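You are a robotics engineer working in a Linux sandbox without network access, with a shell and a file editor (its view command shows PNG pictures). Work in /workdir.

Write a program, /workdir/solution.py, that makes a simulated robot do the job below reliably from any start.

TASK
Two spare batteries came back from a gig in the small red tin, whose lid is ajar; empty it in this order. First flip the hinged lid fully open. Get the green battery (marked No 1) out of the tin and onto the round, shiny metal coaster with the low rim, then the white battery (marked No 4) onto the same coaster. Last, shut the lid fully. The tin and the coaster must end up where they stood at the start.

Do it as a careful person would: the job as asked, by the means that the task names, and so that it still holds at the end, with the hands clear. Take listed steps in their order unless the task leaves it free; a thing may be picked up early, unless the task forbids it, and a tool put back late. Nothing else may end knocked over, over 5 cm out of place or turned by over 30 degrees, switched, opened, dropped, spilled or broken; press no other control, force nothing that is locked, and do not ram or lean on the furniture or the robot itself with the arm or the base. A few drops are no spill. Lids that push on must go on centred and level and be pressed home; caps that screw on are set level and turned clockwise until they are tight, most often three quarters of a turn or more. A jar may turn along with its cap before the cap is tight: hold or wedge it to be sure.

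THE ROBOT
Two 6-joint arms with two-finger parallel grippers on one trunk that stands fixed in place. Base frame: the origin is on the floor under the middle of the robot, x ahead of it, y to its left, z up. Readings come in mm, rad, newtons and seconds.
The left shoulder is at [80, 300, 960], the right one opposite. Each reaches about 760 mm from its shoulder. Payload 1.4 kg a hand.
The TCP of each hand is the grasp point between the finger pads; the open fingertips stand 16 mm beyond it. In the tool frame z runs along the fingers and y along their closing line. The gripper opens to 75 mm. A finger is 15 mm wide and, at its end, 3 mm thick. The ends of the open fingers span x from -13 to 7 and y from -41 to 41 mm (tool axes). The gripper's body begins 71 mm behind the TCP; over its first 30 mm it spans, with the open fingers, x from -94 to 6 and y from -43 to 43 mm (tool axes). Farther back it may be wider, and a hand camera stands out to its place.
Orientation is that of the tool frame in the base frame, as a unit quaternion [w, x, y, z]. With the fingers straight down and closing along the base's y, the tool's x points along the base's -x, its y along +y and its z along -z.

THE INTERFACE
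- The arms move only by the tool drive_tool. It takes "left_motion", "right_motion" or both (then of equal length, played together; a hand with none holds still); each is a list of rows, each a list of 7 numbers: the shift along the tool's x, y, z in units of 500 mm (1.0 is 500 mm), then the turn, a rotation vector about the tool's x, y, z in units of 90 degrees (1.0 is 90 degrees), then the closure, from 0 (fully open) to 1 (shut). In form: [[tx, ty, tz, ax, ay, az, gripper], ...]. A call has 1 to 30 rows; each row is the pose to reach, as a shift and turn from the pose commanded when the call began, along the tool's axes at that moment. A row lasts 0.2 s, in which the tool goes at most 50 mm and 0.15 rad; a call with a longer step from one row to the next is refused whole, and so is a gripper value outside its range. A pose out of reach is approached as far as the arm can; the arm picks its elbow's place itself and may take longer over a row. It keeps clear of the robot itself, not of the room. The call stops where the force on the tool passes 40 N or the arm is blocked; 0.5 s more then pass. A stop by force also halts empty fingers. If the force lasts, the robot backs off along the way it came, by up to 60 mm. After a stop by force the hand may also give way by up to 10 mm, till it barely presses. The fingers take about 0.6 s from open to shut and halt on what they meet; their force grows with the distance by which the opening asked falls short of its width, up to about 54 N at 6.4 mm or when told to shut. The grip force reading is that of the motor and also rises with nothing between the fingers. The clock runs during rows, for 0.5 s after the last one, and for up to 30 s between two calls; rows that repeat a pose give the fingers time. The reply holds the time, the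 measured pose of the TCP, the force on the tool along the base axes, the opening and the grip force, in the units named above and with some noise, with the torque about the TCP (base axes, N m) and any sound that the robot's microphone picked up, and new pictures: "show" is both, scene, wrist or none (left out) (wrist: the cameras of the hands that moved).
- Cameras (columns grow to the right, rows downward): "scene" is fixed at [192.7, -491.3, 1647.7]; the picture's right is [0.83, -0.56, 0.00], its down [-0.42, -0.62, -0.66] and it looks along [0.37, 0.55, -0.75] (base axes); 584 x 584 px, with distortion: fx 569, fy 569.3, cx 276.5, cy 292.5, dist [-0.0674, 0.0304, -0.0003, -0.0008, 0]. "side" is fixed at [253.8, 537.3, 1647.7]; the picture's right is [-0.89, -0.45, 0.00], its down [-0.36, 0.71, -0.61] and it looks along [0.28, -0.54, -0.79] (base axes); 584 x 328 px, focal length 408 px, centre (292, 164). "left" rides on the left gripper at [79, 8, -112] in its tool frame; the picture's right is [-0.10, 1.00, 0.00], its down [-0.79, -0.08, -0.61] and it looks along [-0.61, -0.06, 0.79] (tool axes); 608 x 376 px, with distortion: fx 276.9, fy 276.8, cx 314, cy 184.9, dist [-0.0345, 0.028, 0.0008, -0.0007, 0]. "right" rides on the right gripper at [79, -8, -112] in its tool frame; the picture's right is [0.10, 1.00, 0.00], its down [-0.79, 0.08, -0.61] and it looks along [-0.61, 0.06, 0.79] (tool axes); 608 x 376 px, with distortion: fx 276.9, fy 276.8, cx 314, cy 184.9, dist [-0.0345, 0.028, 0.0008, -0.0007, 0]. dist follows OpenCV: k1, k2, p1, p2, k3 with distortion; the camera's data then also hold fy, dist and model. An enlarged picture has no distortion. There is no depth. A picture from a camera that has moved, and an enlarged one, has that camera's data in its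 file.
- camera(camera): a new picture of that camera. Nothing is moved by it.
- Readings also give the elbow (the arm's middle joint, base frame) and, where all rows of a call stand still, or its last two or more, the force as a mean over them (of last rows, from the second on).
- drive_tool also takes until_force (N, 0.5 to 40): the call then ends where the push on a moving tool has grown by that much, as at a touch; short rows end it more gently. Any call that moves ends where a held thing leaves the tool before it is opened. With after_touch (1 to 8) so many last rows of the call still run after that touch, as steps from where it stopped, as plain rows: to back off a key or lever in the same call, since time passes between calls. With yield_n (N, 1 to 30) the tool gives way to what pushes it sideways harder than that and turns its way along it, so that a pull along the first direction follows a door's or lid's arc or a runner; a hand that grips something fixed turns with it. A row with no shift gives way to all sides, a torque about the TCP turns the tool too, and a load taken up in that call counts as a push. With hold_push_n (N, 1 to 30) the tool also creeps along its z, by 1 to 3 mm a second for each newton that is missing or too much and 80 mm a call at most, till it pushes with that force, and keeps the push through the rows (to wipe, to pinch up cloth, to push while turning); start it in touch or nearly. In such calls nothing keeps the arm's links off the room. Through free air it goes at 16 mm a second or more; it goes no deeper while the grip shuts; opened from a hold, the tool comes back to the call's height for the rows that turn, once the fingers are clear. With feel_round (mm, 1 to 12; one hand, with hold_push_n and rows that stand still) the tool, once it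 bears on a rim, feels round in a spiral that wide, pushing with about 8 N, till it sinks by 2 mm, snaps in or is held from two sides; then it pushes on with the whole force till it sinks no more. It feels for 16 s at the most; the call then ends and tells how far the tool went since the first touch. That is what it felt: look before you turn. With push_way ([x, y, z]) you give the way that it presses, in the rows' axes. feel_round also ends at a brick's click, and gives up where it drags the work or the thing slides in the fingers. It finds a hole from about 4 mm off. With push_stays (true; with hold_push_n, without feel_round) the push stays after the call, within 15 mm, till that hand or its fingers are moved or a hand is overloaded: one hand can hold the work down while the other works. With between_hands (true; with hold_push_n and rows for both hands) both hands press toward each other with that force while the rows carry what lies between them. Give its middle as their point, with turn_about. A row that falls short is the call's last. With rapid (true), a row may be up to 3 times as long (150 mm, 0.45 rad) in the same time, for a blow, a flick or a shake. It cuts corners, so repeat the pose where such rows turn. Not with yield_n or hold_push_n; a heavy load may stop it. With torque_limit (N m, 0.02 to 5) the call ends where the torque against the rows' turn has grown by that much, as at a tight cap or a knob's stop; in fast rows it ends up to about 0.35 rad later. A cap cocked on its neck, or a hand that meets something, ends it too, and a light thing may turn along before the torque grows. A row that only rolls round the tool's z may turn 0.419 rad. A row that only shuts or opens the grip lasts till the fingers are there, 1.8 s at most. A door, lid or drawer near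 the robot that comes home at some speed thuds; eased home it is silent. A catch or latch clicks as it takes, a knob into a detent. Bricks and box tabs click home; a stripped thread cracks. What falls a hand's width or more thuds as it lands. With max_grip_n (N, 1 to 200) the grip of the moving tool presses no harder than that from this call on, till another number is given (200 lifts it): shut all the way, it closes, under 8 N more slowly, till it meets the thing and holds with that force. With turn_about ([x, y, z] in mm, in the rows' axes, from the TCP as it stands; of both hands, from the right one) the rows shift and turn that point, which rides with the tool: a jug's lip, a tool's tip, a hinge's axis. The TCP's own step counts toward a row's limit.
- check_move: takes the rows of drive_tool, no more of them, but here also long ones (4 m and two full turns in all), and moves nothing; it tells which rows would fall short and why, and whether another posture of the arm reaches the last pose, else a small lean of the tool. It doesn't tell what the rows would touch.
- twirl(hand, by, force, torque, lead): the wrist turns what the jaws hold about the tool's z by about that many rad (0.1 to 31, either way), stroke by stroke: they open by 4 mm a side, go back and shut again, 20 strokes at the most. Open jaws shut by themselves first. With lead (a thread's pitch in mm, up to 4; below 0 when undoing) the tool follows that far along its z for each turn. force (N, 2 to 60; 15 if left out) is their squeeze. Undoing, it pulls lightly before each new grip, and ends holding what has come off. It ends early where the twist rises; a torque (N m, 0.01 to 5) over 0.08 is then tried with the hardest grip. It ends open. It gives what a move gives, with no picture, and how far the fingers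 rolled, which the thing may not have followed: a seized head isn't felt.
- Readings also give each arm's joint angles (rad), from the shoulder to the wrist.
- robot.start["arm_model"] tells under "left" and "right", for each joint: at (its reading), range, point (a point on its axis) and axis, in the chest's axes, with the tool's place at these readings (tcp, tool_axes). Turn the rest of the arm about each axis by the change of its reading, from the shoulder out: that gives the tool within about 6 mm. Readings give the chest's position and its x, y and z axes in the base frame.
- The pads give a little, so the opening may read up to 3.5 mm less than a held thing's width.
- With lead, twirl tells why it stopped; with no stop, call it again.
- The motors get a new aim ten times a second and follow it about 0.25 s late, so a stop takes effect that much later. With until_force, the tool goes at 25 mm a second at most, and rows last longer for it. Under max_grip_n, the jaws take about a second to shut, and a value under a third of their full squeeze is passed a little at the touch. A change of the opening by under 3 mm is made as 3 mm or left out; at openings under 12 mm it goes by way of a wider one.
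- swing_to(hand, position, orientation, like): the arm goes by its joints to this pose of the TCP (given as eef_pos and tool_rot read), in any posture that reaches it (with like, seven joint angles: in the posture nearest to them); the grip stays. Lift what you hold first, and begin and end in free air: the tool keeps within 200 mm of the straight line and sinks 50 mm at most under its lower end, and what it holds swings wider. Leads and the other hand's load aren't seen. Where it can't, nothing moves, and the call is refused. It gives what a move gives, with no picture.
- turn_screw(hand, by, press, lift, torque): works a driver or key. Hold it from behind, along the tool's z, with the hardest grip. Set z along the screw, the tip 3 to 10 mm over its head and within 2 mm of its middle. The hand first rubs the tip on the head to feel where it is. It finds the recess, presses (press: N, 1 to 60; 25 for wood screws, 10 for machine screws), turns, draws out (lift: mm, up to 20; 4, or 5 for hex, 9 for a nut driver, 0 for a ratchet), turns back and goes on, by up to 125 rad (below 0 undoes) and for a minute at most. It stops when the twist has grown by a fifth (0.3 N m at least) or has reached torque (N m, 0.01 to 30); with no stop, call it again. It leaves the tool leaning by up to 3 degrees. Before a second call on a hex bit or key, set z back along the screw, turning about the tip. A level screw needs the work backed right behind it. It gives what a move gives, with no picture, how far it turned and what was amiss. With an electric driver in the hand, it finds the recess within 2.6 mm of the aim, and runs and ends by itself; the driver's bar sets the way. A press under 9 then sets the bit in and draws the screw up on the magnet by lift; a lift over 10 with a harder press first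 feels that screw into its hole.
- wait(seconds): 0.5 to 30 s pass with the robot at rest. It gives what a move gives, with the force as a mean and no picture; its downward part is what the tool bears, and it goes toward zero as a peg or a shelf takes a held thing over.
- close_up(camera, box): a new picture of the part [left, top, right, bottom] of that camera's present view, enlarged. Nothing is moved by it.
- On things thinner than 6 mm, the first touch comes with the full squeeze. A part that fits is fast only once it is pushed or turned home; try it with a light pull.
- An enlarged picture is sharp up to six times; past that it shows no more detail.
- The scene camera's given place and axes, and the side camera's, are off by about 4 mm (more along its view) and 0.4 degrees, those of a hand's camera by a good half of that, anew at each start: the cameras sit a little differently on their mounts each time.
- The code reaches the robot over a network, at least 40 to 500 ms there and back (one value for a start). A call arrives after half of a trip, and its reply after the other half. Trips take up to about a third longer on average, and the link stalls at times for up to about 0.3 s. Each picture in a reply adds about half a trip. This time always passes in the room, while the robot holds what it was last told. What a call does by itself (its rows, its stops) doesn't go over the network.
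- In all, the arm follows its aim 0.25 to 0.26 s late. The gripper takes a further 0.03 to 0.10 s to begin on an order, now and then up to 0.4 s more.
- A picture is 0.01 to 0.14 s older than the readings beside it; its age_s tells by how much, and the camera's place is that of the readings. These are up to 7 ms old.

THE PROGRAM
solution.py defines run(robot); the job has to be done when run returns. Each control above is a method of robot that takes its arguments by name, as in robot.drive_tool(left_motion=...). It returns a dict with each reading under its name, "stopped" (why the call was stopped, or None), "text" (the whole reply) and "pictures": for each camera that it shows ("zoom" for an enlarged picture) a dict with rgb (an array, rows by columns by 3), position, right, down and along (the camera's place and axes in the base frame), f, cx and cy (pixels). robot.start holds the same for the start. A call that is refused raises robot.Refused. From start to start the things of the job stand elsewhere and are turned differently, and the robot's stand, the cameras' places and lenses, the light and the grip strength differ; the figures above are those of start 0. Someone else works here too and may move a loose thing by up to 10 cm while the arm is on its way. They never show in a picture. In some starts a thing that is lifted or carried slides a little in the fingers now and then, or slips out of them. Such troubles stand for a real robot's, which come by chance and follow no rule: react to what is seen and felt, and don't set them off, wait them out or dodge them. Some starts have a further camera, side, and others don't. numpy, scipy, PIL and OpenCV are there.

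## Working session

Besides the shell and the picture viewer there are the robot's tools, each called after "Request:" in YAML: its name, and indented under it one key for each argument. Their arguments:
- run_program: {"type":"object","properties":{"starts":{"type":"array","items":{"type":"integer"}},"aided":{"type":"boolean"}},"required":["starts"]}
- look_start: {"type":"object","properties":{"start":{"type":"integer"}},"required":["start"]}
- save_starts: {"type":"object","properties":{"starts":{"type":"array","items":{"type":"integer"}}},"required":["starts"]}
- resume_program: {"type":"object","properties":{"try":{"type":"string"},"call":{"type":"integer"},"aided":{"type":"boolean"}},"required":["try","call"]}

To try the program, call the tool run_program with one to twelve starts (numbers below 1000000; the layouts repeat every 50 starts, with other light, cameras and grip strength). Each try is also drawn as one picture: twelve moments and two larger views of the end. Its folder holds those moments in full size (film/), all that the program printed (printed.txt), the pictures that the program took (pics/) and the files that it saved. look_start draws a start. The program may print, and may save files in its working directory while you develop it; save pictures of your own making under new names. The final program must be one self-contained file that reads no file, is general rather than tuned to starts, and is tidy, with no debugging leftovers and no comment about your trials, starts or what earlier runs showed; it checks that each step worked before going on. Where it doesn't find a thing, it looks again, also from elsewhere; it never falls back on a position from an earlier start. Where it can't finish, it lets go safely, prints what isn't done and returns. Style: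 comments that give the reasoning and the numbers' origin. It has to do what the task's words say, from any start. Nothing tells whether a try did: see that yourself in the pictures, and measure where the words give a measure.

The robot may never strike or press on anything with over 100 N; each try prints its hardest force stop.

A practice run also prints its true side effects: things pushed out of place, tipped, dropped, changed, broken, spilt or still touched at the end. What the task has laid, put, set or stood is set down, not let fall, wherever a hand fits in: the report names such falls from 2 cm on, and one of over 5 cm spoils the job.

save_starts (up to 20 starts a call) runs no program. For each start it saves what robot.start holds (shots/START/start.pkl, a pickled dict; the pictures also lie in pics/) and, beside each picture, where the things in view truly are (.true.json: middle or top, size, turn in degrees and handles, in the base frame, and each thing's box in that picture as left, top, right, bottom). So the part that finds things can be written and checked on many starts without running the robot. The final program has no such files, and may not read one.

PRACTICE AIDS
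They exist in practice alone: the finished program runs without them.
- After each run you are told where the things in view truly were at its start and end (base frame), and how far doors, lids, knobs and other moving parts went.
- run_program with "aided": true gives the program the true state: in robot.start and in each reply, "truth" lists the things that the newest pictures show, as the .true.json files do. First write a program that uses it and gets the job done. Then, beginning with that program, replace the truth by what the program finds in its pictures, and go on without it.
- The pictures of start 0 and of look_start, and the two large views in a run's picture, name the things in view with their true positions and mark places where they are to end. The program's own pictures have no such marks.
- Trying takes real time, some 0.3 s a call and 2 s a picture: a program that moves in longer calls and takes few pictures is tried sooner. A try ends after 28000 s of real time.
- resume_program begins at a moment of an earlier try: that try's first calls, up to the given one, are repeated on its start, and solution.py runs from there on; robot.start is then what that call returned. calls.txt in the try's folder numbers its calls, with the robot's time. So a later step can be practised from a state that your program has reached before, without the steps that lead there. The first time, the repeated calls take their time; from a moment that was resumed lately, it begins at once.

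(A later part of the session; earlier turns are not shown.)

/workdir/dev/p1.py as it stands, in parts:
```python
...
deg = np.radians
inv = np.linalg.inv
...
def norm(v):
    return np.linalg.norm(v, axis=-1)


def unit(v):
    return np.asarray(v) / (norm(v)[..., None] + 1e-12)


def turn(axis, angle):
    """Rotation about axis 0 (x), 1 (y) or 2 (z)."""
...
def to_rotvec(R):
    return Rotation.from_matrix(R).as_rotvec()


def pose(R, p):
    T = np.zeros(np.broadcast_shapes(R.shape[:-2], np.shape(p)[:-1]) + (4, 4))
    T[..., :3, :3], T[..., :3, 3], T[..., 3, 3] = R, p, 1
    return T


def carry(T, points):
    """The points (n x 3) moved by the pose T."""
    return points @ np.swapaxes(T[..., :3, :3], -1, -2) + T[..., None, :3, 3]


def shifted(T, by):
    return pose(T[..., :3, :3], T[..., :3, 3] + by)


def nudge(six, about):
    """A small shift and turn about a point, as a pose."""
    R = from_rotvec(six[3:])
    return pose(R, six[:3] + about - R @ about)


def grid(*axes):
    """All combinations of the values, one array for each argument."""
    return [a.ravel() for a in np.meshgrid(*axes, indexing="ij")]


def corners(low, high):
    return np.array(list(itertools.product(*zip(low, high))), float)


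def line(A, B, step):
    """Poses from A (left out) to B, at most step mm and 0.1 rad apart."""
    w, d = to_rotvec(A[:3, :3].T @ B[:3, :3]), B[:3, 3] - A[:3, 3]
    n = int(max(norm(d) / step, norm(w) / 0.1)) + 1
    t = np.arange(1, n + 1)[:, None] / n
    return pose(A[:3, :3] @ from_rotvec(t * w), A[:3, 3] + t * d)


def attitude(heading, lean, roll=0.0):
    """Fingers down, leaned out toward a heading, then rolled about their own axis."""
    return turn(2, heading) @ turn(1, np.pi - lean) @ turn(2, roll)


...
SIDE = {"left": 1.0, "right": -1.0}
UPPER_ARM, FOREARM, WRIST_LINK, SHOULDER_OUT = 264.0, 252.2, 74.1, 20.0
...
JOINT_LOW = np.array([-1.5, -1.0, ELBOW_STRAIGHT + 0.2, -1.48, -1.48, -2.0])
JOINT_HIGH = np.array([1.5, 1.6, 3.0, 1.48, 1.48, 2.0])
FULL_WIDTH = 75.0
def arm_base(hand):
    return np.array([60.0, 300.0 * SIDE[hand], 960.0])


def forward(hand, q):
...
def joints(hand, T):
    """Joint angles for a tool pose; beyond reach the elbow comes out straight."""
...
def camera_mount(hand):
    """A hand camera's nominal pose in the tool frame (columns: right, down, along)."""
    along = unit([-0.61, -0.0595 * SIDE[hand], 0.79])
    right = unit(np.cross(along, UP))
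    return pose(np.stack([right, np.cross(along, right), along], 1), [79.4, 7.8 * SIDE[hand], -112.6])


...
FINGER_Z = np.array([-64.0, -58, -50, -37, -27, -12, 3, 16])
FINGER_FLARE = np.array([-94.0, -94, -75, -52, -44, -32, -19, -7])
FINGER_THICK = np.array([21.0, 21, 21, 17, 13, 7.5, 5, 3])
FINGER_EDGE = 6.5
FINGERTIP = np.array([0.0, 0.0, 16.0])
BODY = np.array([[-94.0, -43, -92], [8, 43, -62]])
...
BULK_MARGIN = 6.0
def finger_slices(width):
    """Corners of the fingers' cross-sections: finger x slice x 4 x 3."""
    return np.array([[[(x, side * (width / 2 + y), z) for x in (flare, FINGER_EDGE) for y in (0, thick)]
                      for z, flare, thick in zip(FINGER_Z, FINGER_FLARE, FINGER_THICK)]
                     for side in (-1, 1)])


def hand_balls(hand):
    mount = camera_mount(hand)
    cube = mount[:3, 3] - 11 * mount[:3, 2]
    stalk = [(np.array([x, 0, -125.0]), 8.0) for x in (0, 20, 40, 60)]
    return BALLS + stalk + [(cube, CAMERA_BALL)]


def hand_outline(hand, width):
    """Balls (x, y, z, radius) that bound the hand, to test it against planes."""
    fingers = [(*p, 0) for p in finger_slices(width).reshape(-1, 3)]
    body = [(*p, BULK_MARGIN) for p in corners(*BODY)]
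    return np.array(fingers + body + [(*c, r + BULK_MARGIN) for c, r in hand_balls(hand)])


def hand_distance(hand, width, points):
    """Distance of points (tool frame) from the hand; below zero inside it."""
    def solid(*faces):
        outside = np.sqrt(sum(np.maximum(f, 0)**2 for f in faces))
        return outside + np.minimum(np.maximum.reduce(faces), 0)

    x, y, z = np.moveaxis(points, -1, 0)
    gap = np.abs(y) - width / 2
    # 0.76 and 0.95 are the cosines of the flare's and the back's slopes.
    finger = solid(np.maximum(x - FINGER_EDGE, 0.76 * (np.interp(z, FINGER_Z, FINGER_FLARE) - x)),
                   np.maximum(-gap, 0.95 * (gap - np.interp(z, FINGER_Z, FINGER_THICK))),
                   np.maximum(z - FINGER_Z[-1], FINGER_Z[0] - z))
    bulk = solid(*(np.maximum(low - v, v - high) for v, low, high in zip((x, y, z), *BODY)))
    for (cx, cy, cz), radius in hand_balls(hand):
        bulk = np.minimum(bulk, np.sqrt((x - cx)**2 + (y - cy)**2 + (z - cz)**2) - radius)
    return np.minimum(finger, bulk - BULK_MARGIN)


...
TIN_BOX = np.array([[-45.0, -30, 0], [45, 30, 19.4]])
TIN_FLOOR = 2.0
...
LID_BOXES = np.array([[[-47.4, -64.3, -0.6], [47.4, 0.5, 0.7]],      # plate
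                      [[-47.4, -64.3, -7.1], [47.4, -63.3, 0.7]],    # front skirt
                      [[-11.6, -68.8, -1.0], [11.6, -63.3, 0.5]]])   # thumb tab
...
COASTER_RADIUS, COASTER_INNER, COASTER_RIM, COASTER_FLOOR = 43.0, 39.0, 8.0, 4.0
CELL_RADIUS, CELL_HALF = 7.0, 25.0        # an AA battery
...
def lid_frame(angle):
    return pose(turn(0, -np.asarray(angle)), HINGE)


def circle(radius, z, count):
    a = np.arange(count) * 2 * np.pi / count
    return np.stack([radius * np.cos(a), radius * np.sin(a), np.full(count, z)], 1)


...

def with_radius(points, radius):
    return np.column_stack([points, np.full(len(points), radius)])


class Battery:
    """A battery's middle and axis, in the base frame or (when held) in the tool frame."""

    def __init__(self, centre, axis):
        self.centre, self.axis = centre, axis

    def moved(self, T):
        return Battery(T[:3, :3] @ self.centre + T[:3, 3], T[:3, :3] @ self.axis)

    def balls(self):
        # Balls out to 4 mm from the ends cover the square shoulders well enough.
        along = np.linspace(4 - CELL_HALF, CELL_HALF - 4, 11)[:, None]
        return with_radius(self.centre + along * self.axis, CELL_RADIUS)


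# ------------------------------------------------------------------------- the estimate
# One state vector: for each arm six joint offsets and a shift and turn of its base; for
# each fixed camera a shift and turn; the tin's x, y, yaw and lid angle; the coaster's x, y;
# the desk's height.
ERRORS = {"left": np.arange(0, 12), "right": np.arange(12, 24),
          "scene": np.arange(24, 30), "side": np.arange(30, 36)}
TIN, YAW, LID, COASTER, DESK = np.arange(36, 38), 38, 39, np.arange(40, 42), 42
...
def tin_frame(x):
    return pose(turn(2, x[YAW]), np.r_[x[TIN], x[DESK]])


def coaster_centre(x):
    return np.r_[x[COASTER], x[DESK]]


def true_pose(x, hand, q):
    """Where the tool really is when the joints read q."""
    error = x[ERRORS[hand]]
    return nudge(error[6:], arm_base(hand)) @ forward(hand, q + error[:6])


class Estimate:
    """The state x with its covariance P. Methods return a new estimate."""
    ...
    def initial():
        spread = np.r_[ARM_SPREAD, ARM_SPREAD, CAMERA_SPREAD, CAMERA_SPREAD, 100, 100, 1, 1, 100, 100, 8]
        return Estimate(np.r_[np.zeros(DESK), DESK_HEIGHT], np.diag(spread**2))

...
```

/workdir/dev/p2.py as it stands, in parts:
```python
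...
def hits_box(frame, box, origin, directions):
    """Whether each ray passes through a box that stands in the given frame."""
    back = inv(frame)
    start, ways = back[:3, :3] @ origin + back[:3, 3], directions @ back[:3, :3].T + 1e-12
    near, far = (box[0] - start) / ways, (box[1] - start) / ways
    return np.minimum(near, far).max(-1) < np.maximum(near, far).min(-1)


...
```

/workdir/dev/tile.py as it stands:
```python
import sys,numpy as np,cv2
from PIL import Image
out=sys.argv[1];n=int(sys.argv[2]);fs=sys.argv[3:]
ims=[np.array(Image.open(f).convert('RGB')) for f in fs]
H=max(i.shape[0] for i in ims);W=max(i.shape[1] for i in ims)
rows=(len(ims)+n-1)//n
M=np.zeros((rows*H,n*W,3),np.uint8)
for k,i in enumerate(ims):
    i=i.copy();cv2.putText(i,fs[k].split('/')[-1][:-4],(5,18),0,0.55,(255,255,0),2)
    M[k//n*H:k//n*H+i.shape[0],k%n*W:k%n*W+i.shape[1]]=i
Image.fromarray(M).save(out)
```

```bash
cd /workdir; python3 dev/tile.py m.png 2 runs/006_start21/pics/007_zoom.png runs/006_start21/pics/020_zoom.png runs/006_start21/pics/035_zoom.png runs/006_start21/pics/051_zoom.png runs/006_start21/pics/000_left.png runs/006_start21/pics/000_right.png; cd dev; cat > t_kin.py <<'E'
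import pickle
exec(open('p1.py').read())
np.set_printoptions(suppress=True,linewidth=200,precision=3)
rng=np.random.default_rng(0)
for h in SIDE:
    q=rng.uniform(JOINT_LOW,JOINT_HIGH,(2000,6)); q[:,1]=rng.uniform(0,1.2,2000);q[:,2]=rng.uniform(.5,2,2000)
    q=q[q[:,1]+q[:,2]+q[:,3]>0.1]
    T=forward(h,q); e=np.abs(joints(h,T)-q).max(1); print(h,len(q),np.mean(e<1e-6))
    print(camera_mount(h))
    st=pickle.load(open('../shots/0/start.pkl','rb'))
    qq=st[h+'_tool_rot'];T=pose(Rotation.from_quat(np.roll(qq,-1)).as_matrix(),st[h+'_eef_pos'])
    p=st['pictures'][h];C=pose(np.stack([p['right'],p['down'],p['along']],1),p['position'])
    print(inv(T)@C); print(joints(h,T),st[h+'_joint angles'])
print({k:(v if k!='rgb' else v.shape) for k,v in p.items()})
print(st.keys())
E
python3 t_kin.py
```

```text
left 1927 1.0
[[  -0.097   -0.786   -0.61    79.4  ]
 [   0.995   -0.077   -0.06     7.8  ]
 [   0.      -0.613    0.79  -112.6  ]
 [   0.       0.       0.       1.   ]]
[[  -0.098   -0.787   -0.609   79.   ]
 [   0.995   -0.077   -0.061    7.178]
 [   0.001   -0.612    0.791 -112.959]
 [   0.       0.       0.       1.   ]]
[0.005 0.465 1.626 1.05  0.006 0.005] [-0.005, 0.466, 0.0, 1.625, 1.051, 1.576, -0.005]
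right 1921 1.0
[[   0.097   -0.786   -0.61    79.4  ]
 [   0.995    0.077    0.06    -7.8  ]
 [  -0.      -0.613    0.79  -112.6  ]
 [   0.       0.       0.       1.   ]]
[[   0.096   -0.787   -0.609   79.843]
 [   0.995    0.076    0.058   -7.663]
 [   0.001   -0.612    0.791 -112.327]
 [   0.       0.       0.       1.   ]]
[ 0.002  0.465  1.629  1.045  0.008 -0.006] [0.002, 0.466, 0.0, 1.63, 1.045, 1.562, -0.005]
{'position': array([ 317. , -307.5,  997.1]), 'right': array([-0.104,  0.995,  0.007]), 'down': array([0.785, 0.078, 0.614]), 'along': array([ 0.61 ,  0.069, -0.789]), 'f': 276.9, 'cx': 314.0, 'cy': 184.9, 'fy': 276.8, 'dist': array([-0.035,  0.028,  0.001, -0.001,  0.   ]), 'model': 'radial', 'age_s': 0.117, 'rgb': (376, 608, 3)}
dict_keys(['stopped', 'text', 't', 'left_eef_pos', 'left_tool_rot', 'left_force', 'left_torque', 'left_width', 'left_finger_force', 'left_joint angles', 'left_elbow', 'right_eef_pos', 'right_tool_rot', 'right_force', 'right_torque', 'right_width', 'right_finger_force', 'right_joint angles', 'right_elbow', 'chest position', 'chest axes', 'pictures', 'arm_model'])
```

View /workdir/m.png

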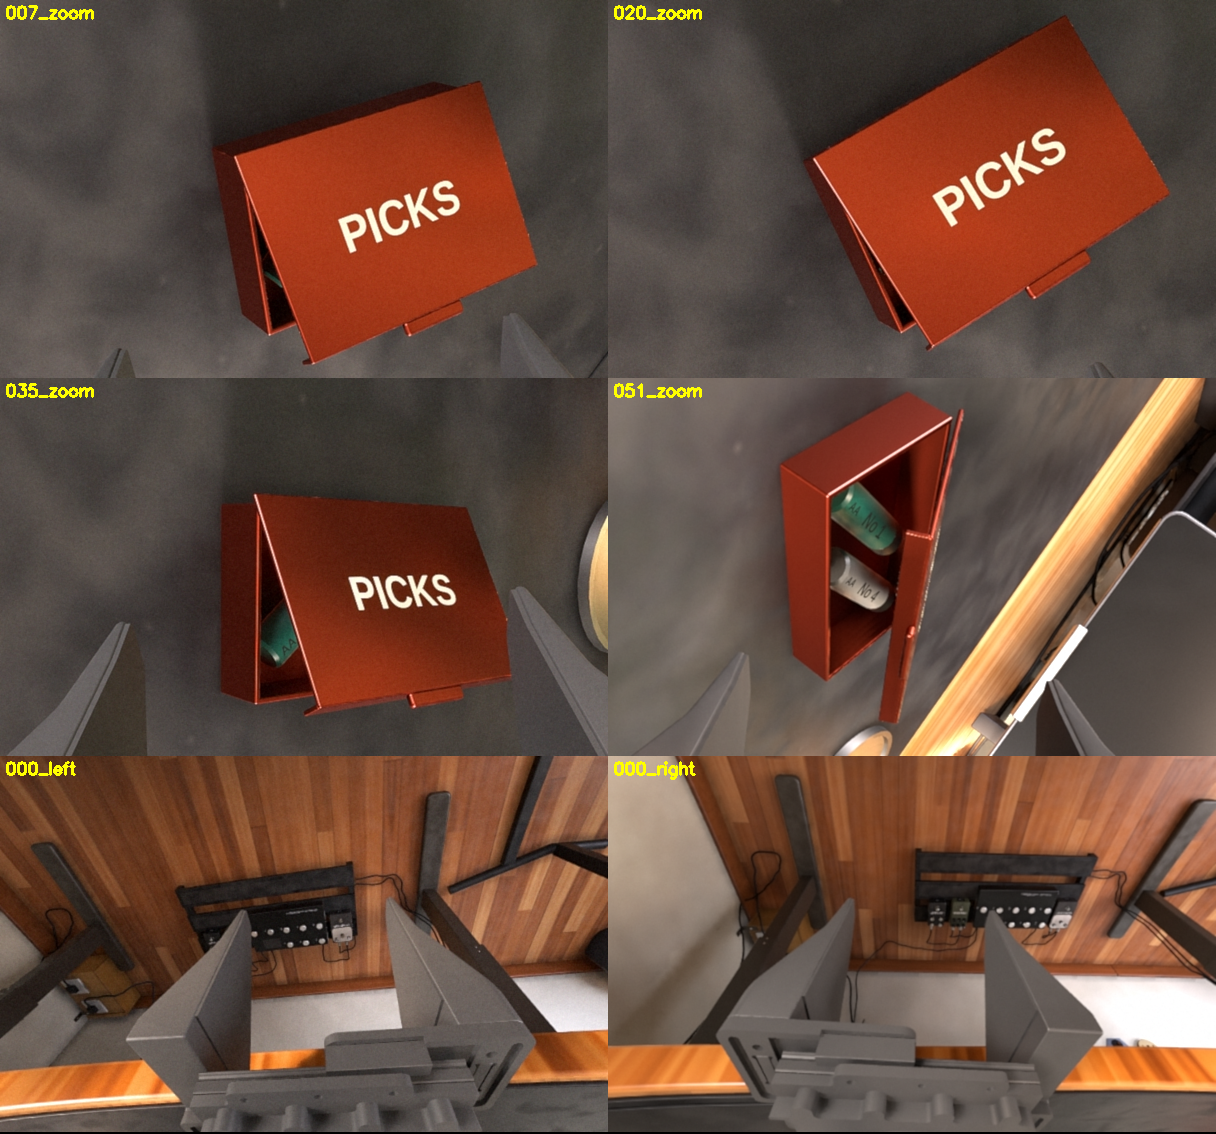

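```bash
cd /workdir; cat dev/e4.py; ls runs/007_start17; head -c 7000 runs/007_start17/printed.txt
```

```text
def run(robot):
    np.set_printoptions(suppress=True,linewidth=200,precision=2)
    a=Arm(robot,'left');h='left';out=[]
    T=a.cmd.copy();T[2,3]=max(1000,T[2,3]);a.go(T)
    a.go(pose(orient(0,25),[T[0,3]+30,T[1,3],1060]))
    def rec(tag):
        q=ik(h,a.meas())[0];qc=ik(h,a.cmd)[0];out.append((tag,q,qc,a.last))
        print(tag,'t',a.last['t'],'q-q0',np.degrees(q-q0),'err',np.degrees(q-qc),'dp',a.meas()[:3,3]-a.cmd[:3,3],a.last['left_force'])
    for P in (pose(orient(-10,45),[600,250,1040]),):
        follow(a,jpath(h,a.cmd,P));q0=ik(h,P)[0];rec('arr')
        a.last=robot.wait(seconds=2);rec('wait')
        follow(a,[P]*3);rec('hold')
        for d in (0.5,1,1.5,2,2.5,2,1.5,1,0.5,0,-0.5,-1,-1.5,-1.3,-1.1,-0.9,1.5,0):
            follow(a,fkq(h,q0+np.radians(d)*np.array([1,1,-1,1,1,1])));rec(d)
    pickle.dump(out,open('e.pkl','wb'))
calls.txt
e.pkl
film
film.png
pics
printed.txt
solution.py
left go [ 292.7  378.9 1000. ] err [-0.3 -1.6 -4.7] rot [0.  0.5 0. ] F [-4.2, -1.0, -3.7] w 75.0 stop None t 1.6
left go [ 322.7  378.9 1060. ] err [-1.1 -1.7 -3. ] rot [-0.   1.2  0.2] F [-0.9, -1.8, -3.2] w 75.0 stop None t 3.4
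arr t 6.5 q-q0 [ 0.19 -0.25 -0.54  0.97 -0.26  0.26] err [ 0.19 -0.25 -0.54  0.97 -0.26  0.26] dp [-2.3  1.4  3.6] [-11.9, 0.8, -5.7]
wait t 9.4 q-q0 [ 0.15 -0.34 -0.36  0.77 -0.24  0.23] err [ 0.15 -0.34 -0.36  0.77 -0.24  0.23] dp [-2.2  1.1  3.7] [-6.7, 0.9, -2.9]
hold t 11.0 q-q0 [ 0.15 -0.3  -0.44  0.82 -0.24  0.23] err [ 0.15 -0.3  -0.44  0.82 -0.24  0.23] dp [-2.1  1.1  3.8] [-6.4, 0.1, -3.2]
0.5 t 12.2 q-q0 [ 0.36 -0.12 -0.63  0.83  0.08  0.45] err [-0.14 -0.62 -0.13  0.33 -0.42 -0.05] dp [-1.92 -2.42  5.76] [-2.1, 0.3, 0.8]
1 t 13.4 q-q0 [ 0.74  0.38 -0.84  1.04  0.89  0.54] err [-0.26 -0.62  0.16  0.04 -0.11 -0.46] dp [-1.64 -3.06  4.5 ] [-1.9, 0.1, 0.4]
1.5 t 14.6 q-q0 [ 1.33  0.69 -0.75  0.93  1.08  1.33] err [-0.17 -0.81  0.75 -0.57 -0.42 -0.17] dp [-1.15 -2.9   3.83] [-9.2, -0.4, -3.3]
2 t 15.8 q-q0 [ 1.85  1.58 -1.83  1.73  1.53  1.9 ] err [-0.15 -0.42  0.17 -0.27 -0.47 -0.1 ] dp [-0.15 -2.86  3.35] [-2.1, -0.4, -0.4]
2.5 t 17.0 q-q0 [ 2.2   2.11 -2.42  2.28  2.2   2.38] err [-0.3  -0.39  0.08 -0.22 -0.3  -0.12] dp [-0.05 -3.82  3.55] [-9.3, -0.2, -5.5]
2 t 18.2 q-q0 [ 2.    1.99 -2.17  2.    2.01  2.12] err [ 0.   -0.01 -0.17 -0.    0.01  0.12] dp [0.45 0.14 1.15] [-2.6, 0.0, -1.0]
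1.5 t 19.4 q-q0 [ 1.55  2.13 -2.52  2.23  1.87  1.98] err [ 0.05  0.63 -1.02  0.73  0.37  0.48] dp [ 0.95  1.9  -0.67] [1.6, 1.1, 0.8]
1 t 20.6 q-q0 [ 1.04  1.61 -1.08  1.3   1.43  1.42] err [ 0.04  0.61 -0.08  0.3   0.43  0.42] dp [ 0.06  1.94 -5.8 ] [5.6, 0.5, 1.8]
0.5 t 21.8 q-q0 [ 0.42  1.27 -0.31  0.71  1.1   0.68] err [-0.08  0.77  0.19  0.21  0.6   0.18] dp [-0.12  1.18 -8.84] [0.3, -0.2, -0.8]
0 t 22.9 q-q0 [ 0.19  0.77 -0.15  0.42  0.21  0.34] err [ 0.19  0.77 -0.15  0.42  0.21  0.34] dp [ 0.2  2.7 -7.1] [9.8, -0.5, 3.9]
-0.5 t 24.1 q-q0 [-0.53  0.14  0.4  -0.02  0.16 -0.03] err [-0.03  0.64 -0.1   0.48  0.66  0.47] dp [-0.27  2.01 -6.37] [10.8, -0.9, 4.6]
-1 t 25.4 q-q0 [-0.91 -0.41  1.26 -0.9  -0.49 -0.8 ] err [0.09 0.59 0.26 0.1  0.51 0.2 ] dp [ 0.16  2.5  -7.45] [5.2, -0.1, 1.8]
-1.5 t 26.6 q-q0 [-1.41 -0.6   1.45 -1.24 -0.97 -1.25] err [ 0.09  0.9  -0.05  0.26  0.53  0.25] dp [ 0.9   2.47 -8.55] [11.0, -1.0, 4.3]
-1.3 t 27.8 q-q0 [-1.33 -0.56  1.41 -1.2  -0.97 -1.31] err [-0.03  0.74  0.11  0.1   0.33 -0.01] dp [ 0.53  0.58 -7.75] [5.0, 0.1, 1.2]
-1.1 t 28.9 q-q0 [-1.32 -0.58  1.57 -1.24 -0.84 -1.36] err [-0.22  0.52  0.47 -0.14  0.26 -0.26] dp [-0.12 -1.51 -7.65] [-1.0, -0.7, -1.9]
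-0.9 t 30.1 q-q0 [-1.12 -0.59  1.1  -1.11 -0.97 -1.22] err [-0.22  0.31  0.2  -0.21 -0.07 -0.32] dp [ 0.34 -2.6  -3.66] [-4.2, -0.5, -2.8]
1.5 t 31.4 q-q0 [ 1.32  0.3  -0.14  0.54  1.23  1.26] err [-0.18 -1.2   1.36 -0.96 -0.27 -0.24] dp [-1.85 -2.6   4.13] [-2.5, 0.7, -0.6]
0 t 32.7 q-q0 [ 0.12  0.35  0.73 -0.19  0.36  0.33] err [ 0.12  0.35  0.73 -0.19  0.36  0.33] dp [-0.5  2.5 -7.7] [6.9, 0.1, 2.5]
```

```bash
cd /workdir/dev; cat > t_fr.py <<'E'
import pickle
exec(open('p1.py').read())
np.set_printoptions(suppress=True,linewidth=200,precision=2)
for s in (21,17):
    out=pickle.load(open(f'../runs/006_start{s}/e.pkl','rb'))
    prev=None
    for h,r,z,cmd in out:
        T=pose(Rotation.from_quat(np.roll(r[h+'_tool_rot'],-1)).as_matrix(),r[h+'_eef_pos'])
        q=joints(h,T);qc=joints(h,cmd)
        print(h[0],'dq',np.degrees(q-prev).round(0) if prev is not None else None,'lag',np.degrees(q-qc),(T-cmd)[:3,3])
        prev=q
E
python3 t_fr.py | head -60
```

```text
l dq None lag [ 0.04 -0.57  0.45 -0.34  0.32 -0.64] [-0.43  1.89  3.02]
l dq [   7.  -26.   71.  -72.    1. -196.] lag [-0.14  0.66 -0.59  0.75  0.01  0.36] [ 0.73 -1.53 -3.89]
l dq [-10.  29. -73.  74.   1. 210.] lag [ 0.22 -1.22  1.23 -1.02 -0.25 -0.27] [-0.31  1.92  5.71]
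l dq [-0.  3. -8.  6.  0. -0.] lag [ 0.14 -0.97  1.17 -1.02 -0.21 -0.3 ] [-0.01  0.92  4.01]
l dq [-1. -4.  8. -3.  1. -1.] lag [ 0.05  0.82 -0.37  0.19 -0.08 -0.02] [ 1.49 -0.58 -5.69]
l dq [ 1. -3.  4. -2. -1.  1.] lag [-0.34  0.83 -0.23  0.1   0.28 -0.53] [ 0.19 -2.68 -6.49]
l dq [-0.  4. -5. -1.  0. -0.] lag [ 0.06 -0.64  0.08 -0.26  0.07 -0.06] [-0.01  0.92  6.21]
l dq [ -6.   0.   5. -10.  14. -53.] lag [-0.02  1.25 -1.25  1.23  0.01  0.26] [ 0.42 -0.37 -6.21]
l dq [  9. -24.  47. -41. -15. -27.] lag [-0.1   0.62 -0.31  0.34  0.36  0.42] [ 0.96 -0.01 -3.93]
l dq [  -4.   -7.   23.  -23.   21. -126.] lag [ 0.32  0.99 -0.54  0.26 -0.29  0.46] [ 2.96  0.52 -5.35]
l dq [ -8.  22. -47.  45.   8. 174.] lag [ 0.26 -0.77  0.52 -0.43 -0.2  -0.27] [-0.1   2.53  3.99]
l dq [  12.    9.  -26.   24.  -18. -165.] lag [-0.08 -0.47  0.08 -0.2   0.39  0.23] [-0.09  0.52  4.08]
l dq [  9.   0.   6.  -7. -15.   6.] lag [-0.05  0.42  0.99 -0.83  0.62 -0.38] [ 2.1   0.47 -8.93]
l dq [  2.  -2.  13. -12. -24. 159.] lag [ 0.09  0.66  0.49 -0.51 -0.05 -0.24] [ 0.87  0.56 -8.45]
r dq [ 37.  -5.   1.   2.  40. -12.] lag [ 0.01 -0.47  0.65  0.04 -0.2  -0.17] [-2.1  -1.34 -0.6 ]
r dq [  4.  -6.  23. -28.  -9.   2.] lag [-0.16  0.84 -0.25  0.1   0.42 -0.18] [ 1.15  0.19 -6.26]
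r dq [ 2. -7. 12. -7.  3. 13.] lag [-0.24  0.36 -0.2   0.55 -0.13 -0.35] [ 1.05 -2.44 -3.88]
r dq [ 0. -1. -1.  2.  0.  0.] lag [-0.18  0.5   0.98 -0.46  0.04 -0.26] [ -0.65  -2.14 -10.58]
r dq [ 1. -3.  2. -0. -1.  0.] lag [-0.2   0.23 -0.21 -0.01  0.3  -0.4 ] [ 1.15 -0.44 -0.48]
r dq [ 2.  1. -1.  0. -2.  1.] lag [ 0.03 -0.72  1.05 -0.22  0.23 -0.27] [-3.95 -1.24 -1.08]
r dq [-3.  2.  0. -3.  2. -1.] lag [ 0.18 -0.71  0.17  0.22 -0.41  0.42] [-1.55 -0.24  4.42]
r dq [-10.  12. -26.  15.  23. -74.] lag [ 0.17 -1.35  1.23 -0.44 -0.45  0.39] [-3.76 -0.44  4.8 ]
r dq [  2.   4. -11.  24.  -7.  79.] lag [-0.29 -0.54  0.14  0.04  0.38 -0.52] [-0.86 -2.15  4.18]
r dq [ 11. -15.  27. -28. -24. -73.] lag [-0.09  0.69 -0.14  0.29  0.31  0.51] [ 0.28  0.68 -5.83]
r dq [ -6.  17. -38.  36.  19. -65.] lag [ 0.4  -1.26  1.66 -1.15 -0.53  0.65] [-2.84  1.5   3.05]
r dq [ 25.   4.  15. -24. -51. -18.] lag [ 0.06 -0.5  -0.6   0.65  0.58  0.14] [-0.81  1.51  6.12]
r dq [-14.  -9.   3.   6.  26.  11.] lag [ 0.27  0.43  0.28 -0.63 -0.6  -0.16] [ 0.74  1.58 -3.68]
r dq [ -9.  -4.   4.   1.  31. -36.] lag [ 0.14  0.32  0.35  0.02 -0.12  0.14] [-1.11  0.62 -5.66]
l dq None lag [ 0.79 -0.4   0.61  0.23 -0.67  1.  ] [-1.76  5.24 -1.64]
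l dq [  2.  -9.  10.  -8. -15. 196.] lag [-0.04  0.93 -0.86  0.61  0.09 -0.13] [ 1.81 -0.71 -2.27]
l dq [ -4.  28. -41.  21.  11. -86.] lag [ 0.23 -0.85  0.98 -0.66 -0.59  0.55] [-0.58  0.9   1.96]
l dq [-0.  2. -8.  5.  0. -0.] lag [ 0.12 -0.96  1.09 -0.66 -0.54  0.45] [-1.18  0.3   2.36]
l dq [-1. -2.  5. -1.  0. -1.] lag [ 0.09  1.58 -1.21  0.98 -0.64  0.43] [ 1.02 -1.5  -6.64]
l dq [ 1. -3.  3. -1. -0.  1.] lag [-0.35  1.04 -1.21  1.12  0.16 -0.25] [-0.88 -2.2  -2.54]
l dq [-0.  3. -2. -1. -0. -0.] lag [ 0.19 -0.33 -0.41  1.06 -0.28  0.37] [-2.98  2.6   3.36]
l dq [ -5. -18.  30. -20.  12. -29.] lag [ 0.15  0.88 -0.4   0.21 -0.24  0.17] [ 1.71 -0.41 -4.17]
l dq [ 21. -36.  66. -60. -25. -80.] lag [-0.18  0.12 -0.53  0.98  0.58  0.56] [ 0.44  0.35 -0.8 ]
l dq [-23.  27. -50.  46.  20. 152.] lag [ 0.13 -0.1   0.46 -0.71 -0.43 -0.19] [ 0.57 -0.73 -1.3 ]
l dq [ 13. -19.  29. -27. -17. -25.] lag [-0.21  0.65 -0.63  0.54  0.42  0.07] [ 1.18 -0.55 -0.98]
l dq [ 13.  48. -78.  67. -14. -84.] lag [-0.26 -0.31  0.02 -0.01  0.66  0.51] [-0.91 -0.04  1.03]
l dq [-21. -59.  98. -83.  38. -43.] lag [-0.28  0.66 -0.72  0.83  0.14  0.22] [ 0.51 -1.85 -1.47]
l dq [  9.  34. -59.  55. -23. 101.] lag [-0.28 -0.88  0.98 -0.68  0.48 -0.31] [-1.86 -0.16  1.03]
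r dq [ 53.  14. -11. -13.  13.  62.] lag [-0.23 -0.87  1.15  0.27  0.21 -0.58] [-3.69 -4.46 -1.25]
r dq [  4.  -5.  21. -27.  -9.   2.] lag [-0.3   0.7  -0.25 -0.05  0.64 -0.65] [ 1.61 -0.07 -4.38]
r dq [ 13.  18. -47.  47. -20. -50.] lag [ 0.13 -0.62  0.42 -0.12  0.17  0.29] [-2.11  0.28  2.91]
r dq [-0.  2. -6.  5. -0.  0.] lag [ 0.13 -1.04  1.24 -0.66  0.16  0.37] [-2.31  0.08  2.81]
r dq [ 1. -1.  3. -0. -1.  1.] lag [-0.06  1.39 -1.07  0.57  0.32 -0.38] [ 1.29  1.88 -6.79]
r dq [ 1.  2. -6.  2. -1.  1.] lag [ 0.01 -1.36  1.79 -0.99  0.3  -0.36] [-1.71 -1.12  3.01]
r dq [-2. -2. 10. -7.  1. -2.] lag [ 0.27  0.31  1.76 -0.54 -0.18  0.2 ] [ -2.71  -0.12 -11.99]
r dq [-11. -25.  57. -53.  23.  64.] lag [ 0.47  0.57 -0.22  0.45 -0.48 -0.46] [-1.83  2.09 -5.25]
r dq [-11.  11. -25.  13.  24. -74.] lag [ 0.2  -0.44  0.24 -0.16 -0.17  0.33] [-1.6   0.94  2.65]
r dq [ 2.  2. -9. 23. -8. 79.] lag [-0.06 -0.52  0.35 -0.16  0.08 -0.25] [-0.95 -1.04  2.61]
r dq [ 12. -15.  23. -25. -24. -73.] lag [-0.02  0.75 -0.79  1.13  0.3   0.36] [-0.45  0.94 -3.73]
r dq [ -7.  15. -32.  33.  20. -66.] lag [ 0.2  -0.87  1.18 -0.73 -0.15  0.16] [-2.34  0.02  1.4 ]
r dq [ 26.   6.  13. -23. -53. -16.] lag [ 0.09 -1.03 -0.22  0.82  0.54  0.47] [-2.29 -0.4   7.52]
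r dq [-15.  -8.   2.   7.  27.  10.] lag [ 0.19  0.74 -0.68  0.06 -0.39 -0.18] [ 1.38  2.41 -1.48]
```

```bash
cd /workdir/dev; grep -n "def zoom" -A14 lib1.py; cat ../runs/006_start21/pics/007_zoom.json; python3 - <<'E'
import re
s=open('p1.py').read()
# line() is not needed: all paths are made in joint space
a=s.index('def line(');b=s.index('def attitude(')
s=s[:a]+s[b:]
a=s.index('def hand_outline(');b=s.index('def hand_distance(')
s=s[:a]+'''def with_radius(points, radius):
    """Points as balls (x, y, z, radius)."""
    return np.column_stack([points, np.full(len(points), radius)])


def finger_outline(width):
    return with_radius(finger_slices(width).reshape(-1, 3), 0.0)


def bulk_outline(hand):
    """Balls that bound the hand behind its fingers, to test it against the desk."""
    balls = [(*centre, radius + BULK_MARGIN) for centre, radius in hand_balls(hand)]
    return np.vstack([with_radius(corners(*BODY), BULK_MARGIN), balls])


'''+s[b:]
s=s.replace('''def with_radius(points, radius):
    return np.column_stack([points, np.full(len(points), radius)])


''','')
s=s.replace('''        return with_radius(self.centre + along * self.axis, CELL_RADIUS)
''','''        return with_radius(self.centre + along * self.axis, CELL_RADIUS)

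    def distance(self, points):
        along = np.clip((points - self.centre) @ self.axis, 4 - CELL_HALF, CELL_HALF - 4)
        return norm(points - self.centre - along[..., None] * self.axis) - CELL_RADIUS
''')
open('p1.py','w').write(s)
E
cat > p3.py <<'E'

# ----------------------------------------------------------------------------- planning
# Planners return true poses. Costs are in rough units: 1 is a slight drawback, 10 a risk.

def joints_for(x, hand, T):
    """The joint readings at which the tool really is at T."""
    error = x[ERRORS[hand]]
    return joints(hand, inv(nudge(error[6:], arm_base(hand))) @ T) - error[:6]


def lifted(hand, q, height):
    """The tool raised by the shoulder alone: always in reach, and near the desk it is straight up."""
    out = norm((forward(hand, q)[..., :3, 3] - arm_base(hand))[..., :2]) - SHOULDER_OUT
    return q - (height / out)[..., None] * np.eye(6)[1]


def bearing(hand, point):
    x, y = point[:2] - arm_base(hand)[:2]
    return np.arctan2(y, x)


def box_skin(box, step):
    """Points on a box's faces; a box thinner than a third of the step gets one layer."""
    axes = [np.linspace(a, b, int(np.ceil((b - a) / step)) + 1) if b - a > step / 3 else [(a + b) / 2]
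            for a, b in box.T]
    points = np.stack(grid(*axes), 1)
    return points[np.any([np.isin(points[:, i], (axis[0], axis[-1])) for i, axis in enumerate(axes)], 0)]


TIN_WALLS = np.array([p for p in box_skin(TIN_BOX, 5.0) if (np.abs(p[:2]) == TIN_BOX[1, :2]).any()])
LID_SKIN = np.vstack([box_skin(box, 5.0) for box in LID_BOXES])
RIM_RADIUS = (COASTER_RADIUS - COASTER_INNER) / 2
RIM_BALLS = with_radius(circle(COASTER_RADIUS - RIM_RADIUS, COASTER_RIM - RIM_RADIUS, 72), RIM_RADIUS)


def lid_balls(x, angle):
    return with_radius(carry(tin_frame(x) @ lid_frame(angle), LID_SKIN), 0.6)


def obstacles(x, batteries=(), with_lid=True):
    """The things of the job as balls."""
    balls = [with_radius(carry(tin_frame(x), TIN_WALLS), 0.5), RIM_BALLS + np.r_[coaster_centre(x), 0]]
    return np.vstack(balls + [lid_balls(x, x[LID])] * with_lid + [battery.balls() for battery in batteries])


def in_tin(x, points):
    return (np.abs((points[..., :2] - x[TIN]) @ turn(2, x[YAW])[:2, :2]) < TIN_BOX[1, :2]).all(-1)


def on_coaster(x, points):
    return norm(points[..., :2] - x[COASTER]) < COASTER_RADIUS


def floor_under(x, points):
    return x[DESK] + TIN_FLOOR * in_tin(x, points) + COASTER_FLOOR * on_coaster(x, points)


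def headroom(x, T, balls):
    """How high the lowest of some balls that ride on the tool is above what lies under it."""
    points = carry(T, balls[:, :3])
    return (points[..., 2] - balls[:, 3] - floor_under(x, points)).min(-1)


def gap(hand, width, T, balls, held=None):
    """Least distance from the hand, and the battery that it holds, to the balls."""
    points = ((balls[:, :3] - T[..., None, :3, 3]) @ T[..., :3, :3]).astype(np.float32)
    distance = hand_distance(hand, width, points)
    if held:
        distance = np.minimum(distance, held.distance(points))
    return (distance - balls[:, 3]).min(-1)


def clearance(x, hand, width, T, balls, held=None):
    outline = np.vstack([finger_outline(width), bulk_outline(hand)] + ([held.balls()] if held else []))
    return np.minimum(gap(hand, width, T, balls, held), headroom(x, T, outline))


def squeeze(room, scale):
    """The cost of having only this much room: 10 at none, and not allowed below that."""
    return np.where(room >= 0, 10 * np.exp(-np.maximum(room, 0) / scale), np.inf)


def strain(x, hand, T):
    """The cost of nearing a joint's limit, which leaves no room to correct the pose."""
    q = joints_for(x, hand, T)
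    return 0.5 * squeeze(np.minimum(q - JOINT_LOW, JOINT_HIGH - q).min(-1), 0.12)


def cheapest(cost, slow_cost, most=600):
    """The least total and its index. The slow part is only worked out where it can matter."""
    order = np.argsort(cost)[:most]
    best = np.inf, 0
    for k in range(0, len(order), 40):
        index = order[k:k + 40]
        if cost[index[0]] >= best[0]:
            break
        total = cost[index] + slow_cost(index)
        best = min(best, (total.min(), index[total.argmin()]))
    return best


def fill_in(hand, via, step):
    """Joint angles along straight lines through the via points, one for each row of a move."""
    path = []
    for a, b in zip(via, via[1:]):
        T = forward(hand, np.linspace(a, b, 9))
        parts = inv(T[:-1]) @ T[1:]
        # 0.11 rad a row leaves room for corrections under the limit of 0.15.
        count = int(8 * max(norm(parts[:, :3, 3]).max() / step, norm(to_rotvec(parts[:, :3, :3])).max() / 0.11)) + 1
        path += list(np.linspace(a, b, count + 1)[1:])
    return np.array(path)


def plan_route(x, hand, start, end, width, balls, held, room):
    """Via points for the lowest way that keeps `room` mm clear, or as much as its ends have."""
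    best = -np.inf, None
    for rise, fall in sorted(itertools.product((0, 15, 35, 70, 120), repeat=2), key=sum):
        via = [start, lifted(hand, start, rise), lifted(hand, end, fall), end]
        T = true_pose(x, hand, np.vstack([start, fill_in(hand, via, 10.0)]))
        free = clearance(x, hand, width, T, balls, held)
        need = np.minimum(*(free[k] - 1 + 0.25 * norm(T[:, :3, 3] - T[k, :3, 3]) for k in (0, -1)))
        best = max(best, ((free - np.minimum(need, room)).min(), via), key=lambda way: way[0])
        if best[0] >= 0:
            break
    return best[1]


def plan_look(x, hand, q, target, balls, room):
    """A pose from which the hand's camera sees the target well, past the fingers and the lid."""
    heading, lean, roll, distance = grid(deg(np.arange(-40, 41, 20)), deg(np.arange(0, 81, 10)),
                                         deg(np.arange(-100, 101, 25)), [190, 230, 280, 350, 420])
    R = attitude(bearing(hand, target) + heading, lean, roll)
    mount = camera_mount(hand)
    # 18 degrees above the picture's middle: the fingers fill its lower half.
    sight = R @ (mount[:3, :3] @ [0, -np.sin(deg(18)), np.cos(deg(18))])
    eye = target - distance[:, None] * sight
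    T = pose(R, eye - R @ mount[:3, 3])
    hidden = hits_box(tin_frame(x) @ lid_frame(x[LID]), LID_BOXES[0] * 1.2, target, -sight) & (x[LID] > deg(60))
    cost = (strain(x, hand, T) + 8 * (1 + sight[:, 2]) + distance / 80 + 10 * hidden
            + 0.4 * np.abs(joints_for(x, hand, T) - q).sum(1)
            + 0.1 * np.maximum(T[:, 0, 3] - target[0], 0))       # things stand at the back of the desk
    total, k = cheapest(cost + squeeze(headroom(x, T, finger_outline(FULL_WIDTH)) - room, 5),
                        lambda i: squeeze(clearance(x, hand, FULL_WIDTH, T[i], balls) - room, 5))
    return total, T[k]


def finger_skin():
    """Points on the last 40 mm of the shut fingers."""
    z, across, side = grid(np.arange(16, -25, -2.5), np.linspace(0, 1, 6), [-1, 1])
    flare, thick = np.interp(z, FINGER_Z, FINGER_FLARE), np.interp(z, FINGER_Z, FINGER_THICK)
    return np.stack([FINGER_EDGE + across * (flare - FINGER_EDGE), side * thick, z], 1)


def plan_stroke(x, hand, batteries, goal, beyond):
    """Poses that turn the lid to the goal angle with the shut fingers, and `beyond` mm further.

    The hand keeps its attitude while its tip follows one spot of the lid round the hinge.
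    It comes and goes along its own axis: being tapered, the fingers touch nothing that way.
    """
    way = np.sign(goal - x[LID])                   # opening pushes from inside, shutting from outside
    angles = np.linspace(x[LID], goal, 2 + int(abs(goal - x[LID]) / deg(13)))
    lids = tin_frame(x) @ lid_frame(angles)
    # The spots lie at least 12 mm inside the lid's edges, so that the tip can't slip off.
    heading, lean, roll, along, lever = grid(deg(np.arange(-45, 46, 15)), deg(np.arange(10, 81, 10)),
                                             deg(np.arange(-100, 101, 25)), [-34, -17, 0, 17, 34], [44, 52])
    R = attitude(bearing(hand, x[TIN]) + heading, lean, roll)
    T = pose(R, carry(lids, np.stack([along, -lever, 0 * lever], 1)) - R @ FINGERTIP)
    keep = np.isfinite(strain(x, hand, T[[0, -1]]).max(0)) & (headroom(x, T[[0, -1]], bulk_outline(hand)).min(0) > 0)
    T, along, lever = T[:, keep], along[keep], lever[keep]

    # Back each pose off along the lid's normal till the fingers just touch the lid.
    depth = np.zeros(T.shape[:2])
    for k, lid in enumerate(lids):
        skin = carry(inv(lid) @ T[k], finger_skin())
        for low, high in LID_BOXES:
            over = ((skin[..., :2] > low[:2] - 1.2) & (skin[..., :2] < high[:2] + 1.2)).all(-1)
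            face = low[2] if way > 0 else high[2]
            depth[k] = np.maximum(depth[k], (over * way * (skin[..., 2] - face)).max(-1))
    push = way * lids[:, None, :3, 2]
    T = shifted(T, -depth[..., None] * push)
    stand_off = 4.0
    near = shifted(T, -stand_off * push)
    back = [pose(np.eye(3), [0, 0, -k]) for k in (15, 30, 50)]
    coming, going = ([near[k]] + [near[k] @ shift for shift in back] for k in (0, -1))
    path = np.array([*coming[::-1], *T[:-1], shifted(T[-1], beyond * push[-1]), *going])
    fixed = obstacles(x, batteries, with_lid=False)

    def slow_cost(i):
        # Standing off should open a like gap; where it doesn't, the touch is a glancing one.
        loose = np.min([gap(hand, 0, near[k, i], lid_balls(x, angles[k])) for k in (0, len(angles) // 2, -1)], 0)
        outside = np.minimum(*(gap(hand, 0, path[k, i], lid_balls(x, angles[k])) for k in (0, -1)))
        free = gap(hand, 0, path[[1, 2, 3, 4, 5, -6, -5], :][:, i], fixed).min(0)
        return squeeze(loose - 1, 2) + squeeze(free - 1, 3) + squeeze(outside - 6, 5)

    cost = (strain(x, hand, path).max(0) + squeeze(headroom(x, path, bulk_outline(hand)).min(0), 6)
            + 0.15 * depth.max(0) + 0.15 * depth[-1] + np.abs(along) / 40 + 60 / lever)
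    total, k = cheapest(cost, slow_cost)
    return total, path[:, k] if np.isfinite(total) else None
E
cat > t_plan.py <<'E'
import pickle,json,glob,time,sys
for f in('p1','p2','p3'):exec(open(f+'.py').read())
np.set_printoptions(suppress=True,linewidth=200,precision=1)
def truth(s):
    th=[t for f in glob.glob(f'../shots/{s}/pics/*.true.json') for t in json.load(open(f))['things']]
    return np.array([t for t in th if 'tin lid' in t['name']][0]['pivot'][:2])-[20.6,24.5],np.array([t for t in th if 'coaster' in t['name']][0]['centre'][:2])
def state(s,lid):
    tin,co=truth(s);x=Estimate.initial().x;x[TIN]=tin;x[COASTER]=co;x[YAW]=deg(-40);x[LID]=deg(lid)
    b=[Battery(np.r_[tin+d,942],np.array([1.,0,0])) for d in([-12,10],[13,-10])]
    return x,b
def att(h,T):
    z=T[:3,2];hd=np.arctan2(z[1],z[0]);ln=np.arccos(-z[2]);S=attitude(hd,ln).T@T[:3,:3]
    return np.degrees([hd-bearing(h,T[:3,3]),ln,np.arctan2(S[1,0],S[0,0])])
if __name__=='__main__':
  seen=set()
  for s in range(50):
    tin=tuple(truth(s)[0].round(-1))
    if tin in seen:continue
    seen.add(tin);print(s,tin)
    for l0,l1 in((29.6,115),(115,0)):
        x,b=state(s,l0);o=f'  {l0}->{l1}'
        for h in SIDE:
            t=time.time();c,p=plan_stroke(x,h,b if l1 else [],deg(l1),2)
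            o+=f' | {h} {c:.1f} {time.time()-t:.1f}s'
            if p is not None:o+=f' att {att(h,p[4])} tip {carry(inv(tin_frame(x)@lid_frame(x[LID]))@p[4],FINGERTIP[None])[0]}'
        print(o)
    x,b=state(s,115)
    for h in SIDE:
        c,T=plan_look(x,h,joints(h,pose(attitude(0,deg(25)),[426,300*SIDE[h],1060])),np.r_[x[TIN],953],obstacles(x,b),20)
        eye=(T@camera_mount(h))[:3,3]-np.r_[x[TIN],953];print('  look',h,round(c,1),att(h,T),'dist',norm(eye).round(),'elev',np.degrees(np.arcsin(unit(eye)[2])).round())
E
python3 t_plan.py
```

```text
29:def zoom(robot,cam,X,rad,pic=None):
30-    p=pic or robot.camera(camera=cam)['pictures'][cam]
31-    u,v=proj(p,X);r=p['f']*rad/((np.array(X)-p['position'])@p['along']);H,W=p['rgb'].shape[:2]
32-    rx=r*W/H
33-    return robot.close_up(camera=cam,box=[int(max(0,u-rx)),int(max(0,v-r)),int(min(W,u+rx)),int(min(H,v+r))])
34-def clear(h,T,tin,w=75):
35-    P=hull(w,h);X=np.einsum('nij,pj->npi',T[:,:3,:3],P)+T[:,None,:3,3]
36-    d=np.hypot(X[...,0]-tin[0],X[...,1]-tin[1])-65
37-    c=np.minimum(X[...,2]-945,np.maximum(d,X[...,2]-1000))
38-    c=np.minimum(c,tin[0]+150-X[...,0])
39-    return c.min(1)
40-def jpath(h,A,B,n=None):
41-    qa,qb=ik(h,A)[0],ik(h,B)[0]
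42-    for n in range(1,60):
43-        T=fkq(h,qa+np.linspace(0,1,n+1)[:,None]*(qb-qa));D=inv(T[:-1])@T[1:]
{"position": [568.6, 165.5, 1165.3], "right": [0.5527, -0.5835, 0.595], "down": [-0.8306, -0.3271, 0.4508], "along": [-0.0684, -0.7433, -0.6655], "f": 741.0, "cx": 309.0, "cy": 430.8, "age_s": 0.033}0 (np.float64(620.0), np.float64(100.0))
  29.6->115 | left 7.9 0.5s att [47.3 60.  75. ] tip [-17. -52. -13.] | right 8.2 0.1s att [-14.9  70.   75. ] tip [  0.  -52.  -10.9]
  115->0 | left 10.5 0.5s att [-37.1  60.  -75. ] tip [-17. -44.  15.] | right inf 0.0s
  look left 5.6 [  0.2  30.  100. ] dist 230.0 elev 59.0
  look right 7.5 [  -0.2   50.  -100. ] dist 230.0 elev 42.0
3 (np.float64(620.0), np.float64(0.0))
  29.6->115 | left 8.8 0.4s att [47.4 70.  75. ] tip [-17.  -52.  -11.3] | right 7.3 0.3s att [ 0.7 60.  75. ] tip [  0.  -52.  -12.9]
  115->0 | left 10.8 0.4s att [-36.4  60.  -75. ] tip [-17.  -44.   10.7] | right 32.3 0.2s att [-20.6  70.  -75. ] tip [-34.  -44.   40.3]
  look left 6.3 [  0.2  40.  100. ] dist 230.0 elev 51.0
  look right 6.3 [  -0.2   40.  -100. ] dist 230.0 elev 51.0
4 (np.float64(570.0), np.float64(50.0))
  29.6->115 | left 7.7 0.6s att [48. 60. 75.] tip [  0. -52. -14.] | right 7.6 0.4s att [ 0.5 60.  75. ] tip [  0.  -52.  -13.9]
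  115->0 | left 8.5 0.6s att [-37.1  50.   -0. ] tip [  0.  -52.   14.8] | right inf 0.3s
  look left 5.5 [  0.2  30.  100. ] dist 230.0 elev 59.0
  look right 6.2 [ -22.5   40.  -100. ] dist 230.0 elev 51.0
5 (np.float64(520.0), np.float64(100.0))
  29.6->115 | left 7.5 0.8s att [48.4 60.  75. ] tip [  0.  -52.  -13.7] | right 7.3 0.4s att [-15.1  60.   75. ] tip [  0. -52. -13.]
  115->0 | left 7.5 0.9s att [-52.2  60.  -75. ] tip [ -0. -44.   7.] | right inf 0.3s
  look left 5.2 [ 22.5  30.  100. ] dist 230.0 elev 59.0
  look right 6.0 [  -1.5   30.  -100. ] dist 190.0 elev 59.0
8 (np.float64(520.0), np.float64(150.0))
  29.6->115 | left 7.1 0.8s att [48.4 60.  75. ] tip [  0. -52. -13.] | right 7.4 0.2s att [-15.2  60.   75. ] tip [  0. -52. -13.]
  115->0 | left 8.1 0.9s att [-53.1  50.   -0. ] tip [  0.  -52.   14.8] | right inf 0.1s
  look left 5.1 [ 22.6  30.  100. ] dist 230.0 elev 59.0
  look right 6.5 [  -0.2   40.  -100. ] dist 230.0 elev 51.0
9 (np.float64(570.0), np.float64(100.0))
  29.6->115 | left 7.3 0.6s att [48.1 60.  75. ] tip [ -0.  -52.  -13.5] | right 7.5 0.2s att [-15.  60.  75.] tip [  0.  -52.  -13.5]
  115->0 | left 8.9 0.7s att [-37.1  50.   -0. ] tip [ -0.  -52.   14.7] | right inf 0.1s
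  look left 5.4 [  0.2  30.  100. ] dist 230.0 elev 59.0
  look right 6.4 [  -0.2   40.  -100. ] dist 230.0 elev 51.0
14 (np.float64(470.0), np.float64(100.0))
  29.6->115 | left 7.7 0.9s att [48.8 60.  75. ] tip [  0. -52. -14.] | right 7.3 0.6s att [-15.2  60.   75. ] tip [  0. -52. -13.]
  115->0 | left 7.0 1.0s att [-53.  60. -75.] tip [ -0.  -44.    6.9] | right 34.9 0.5s att [-34.4  70.  -75. ] tip [-34.  -44.   40.5]
  look left 5.0 [  2.  20. 100.] dist 190.0 elev 66.0
  look right 5.6 [  -1.6   30.  -100. ] dist 190.0 elev 59.0
15 (np.float64(520.0), np.float64(50.0))
  29.6->115 | left 7.9 0.7s att [48.3 60.  75. ] tip [  0.  -52.  -14.3] | right 7.4 0.5s att [-14.9  60.   75. ] tip [  0.  -52.  -13.6]
  115->0 | left 6.6 0.7s att [-52.1  60.  -75. ] tip [  0.  -44.    6.8] | right 25.1 0.5s att [-35.3  70.  -75. ] tip [-34.  -44.   34.5]
  look left 5.3 [ 22.4  30.  100. ] dist 230.0 elev 59.0
  look right 5.6 [  -0.2   30.  -100. ] dist 230.0 elev 59.0
28 (np.float64(470.0), np.float64(50.0))
  29.6->115 | left 8.1 0.8s att [48.7 60.  75. ] tip [  0.  -52.  -15.3] | right 7.4 0.7s att [-15.  60.  75.] tip [  0. -52. -13.]
  115->0 | left 6.3 0.9s att [-52.8  60.  -75. ] tip [ -0.  -44.    6.6] | right inf 0.6s
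  look left 5.0 [  1.9  20.  100. ] dist 190.0 elev 66.0
  look right 5.5 [  -0.2   30.  -100. ] dist 230.0 elev 59.0
31 (np.float64(470.0), np.float64(150.0))
  29.6->115 | left 7.5 0.9s att [48.9 60.  75. ] tip [  0.  -52.  -13.1] | right 7.7 0.4s att [-15.3  60.   75. ] tip [  0.  -52.  -13.2]
  115->0 | left 7.9 1.0s att [-54.1  50.    0. ] tip [  0.  -52.   14.8] | right inf 0.3s
  look left 4.9 [  0.3  20.  100. ] dist 230.0 elev 66.0
  look right 5.9 [  -1.5   30.  -100. ] dist 190.0 elev 59.0
41 (np.float64(570.0), np.float64(150.0))
  29.6->115 | left 7.3 0.6s att [48.1 60.  75. ] tip [  0.  -52.  -12.9] | right 8.0 0.1s att [-15.1  70.   75. ] tip [  0.  -52.  -11.1]
  115->0 | left 9.2 0.7s att [-52.6  60.  -75. ] tip [-17.  -44.    9.4] | right inf 0.0s
  look left 5.3 [  0.2  30.  100. ] dist 230.0 elev 59.0
  look right 6.9 [  -0.2   40.  -100. ] dist 230.0 elev 51.0
```

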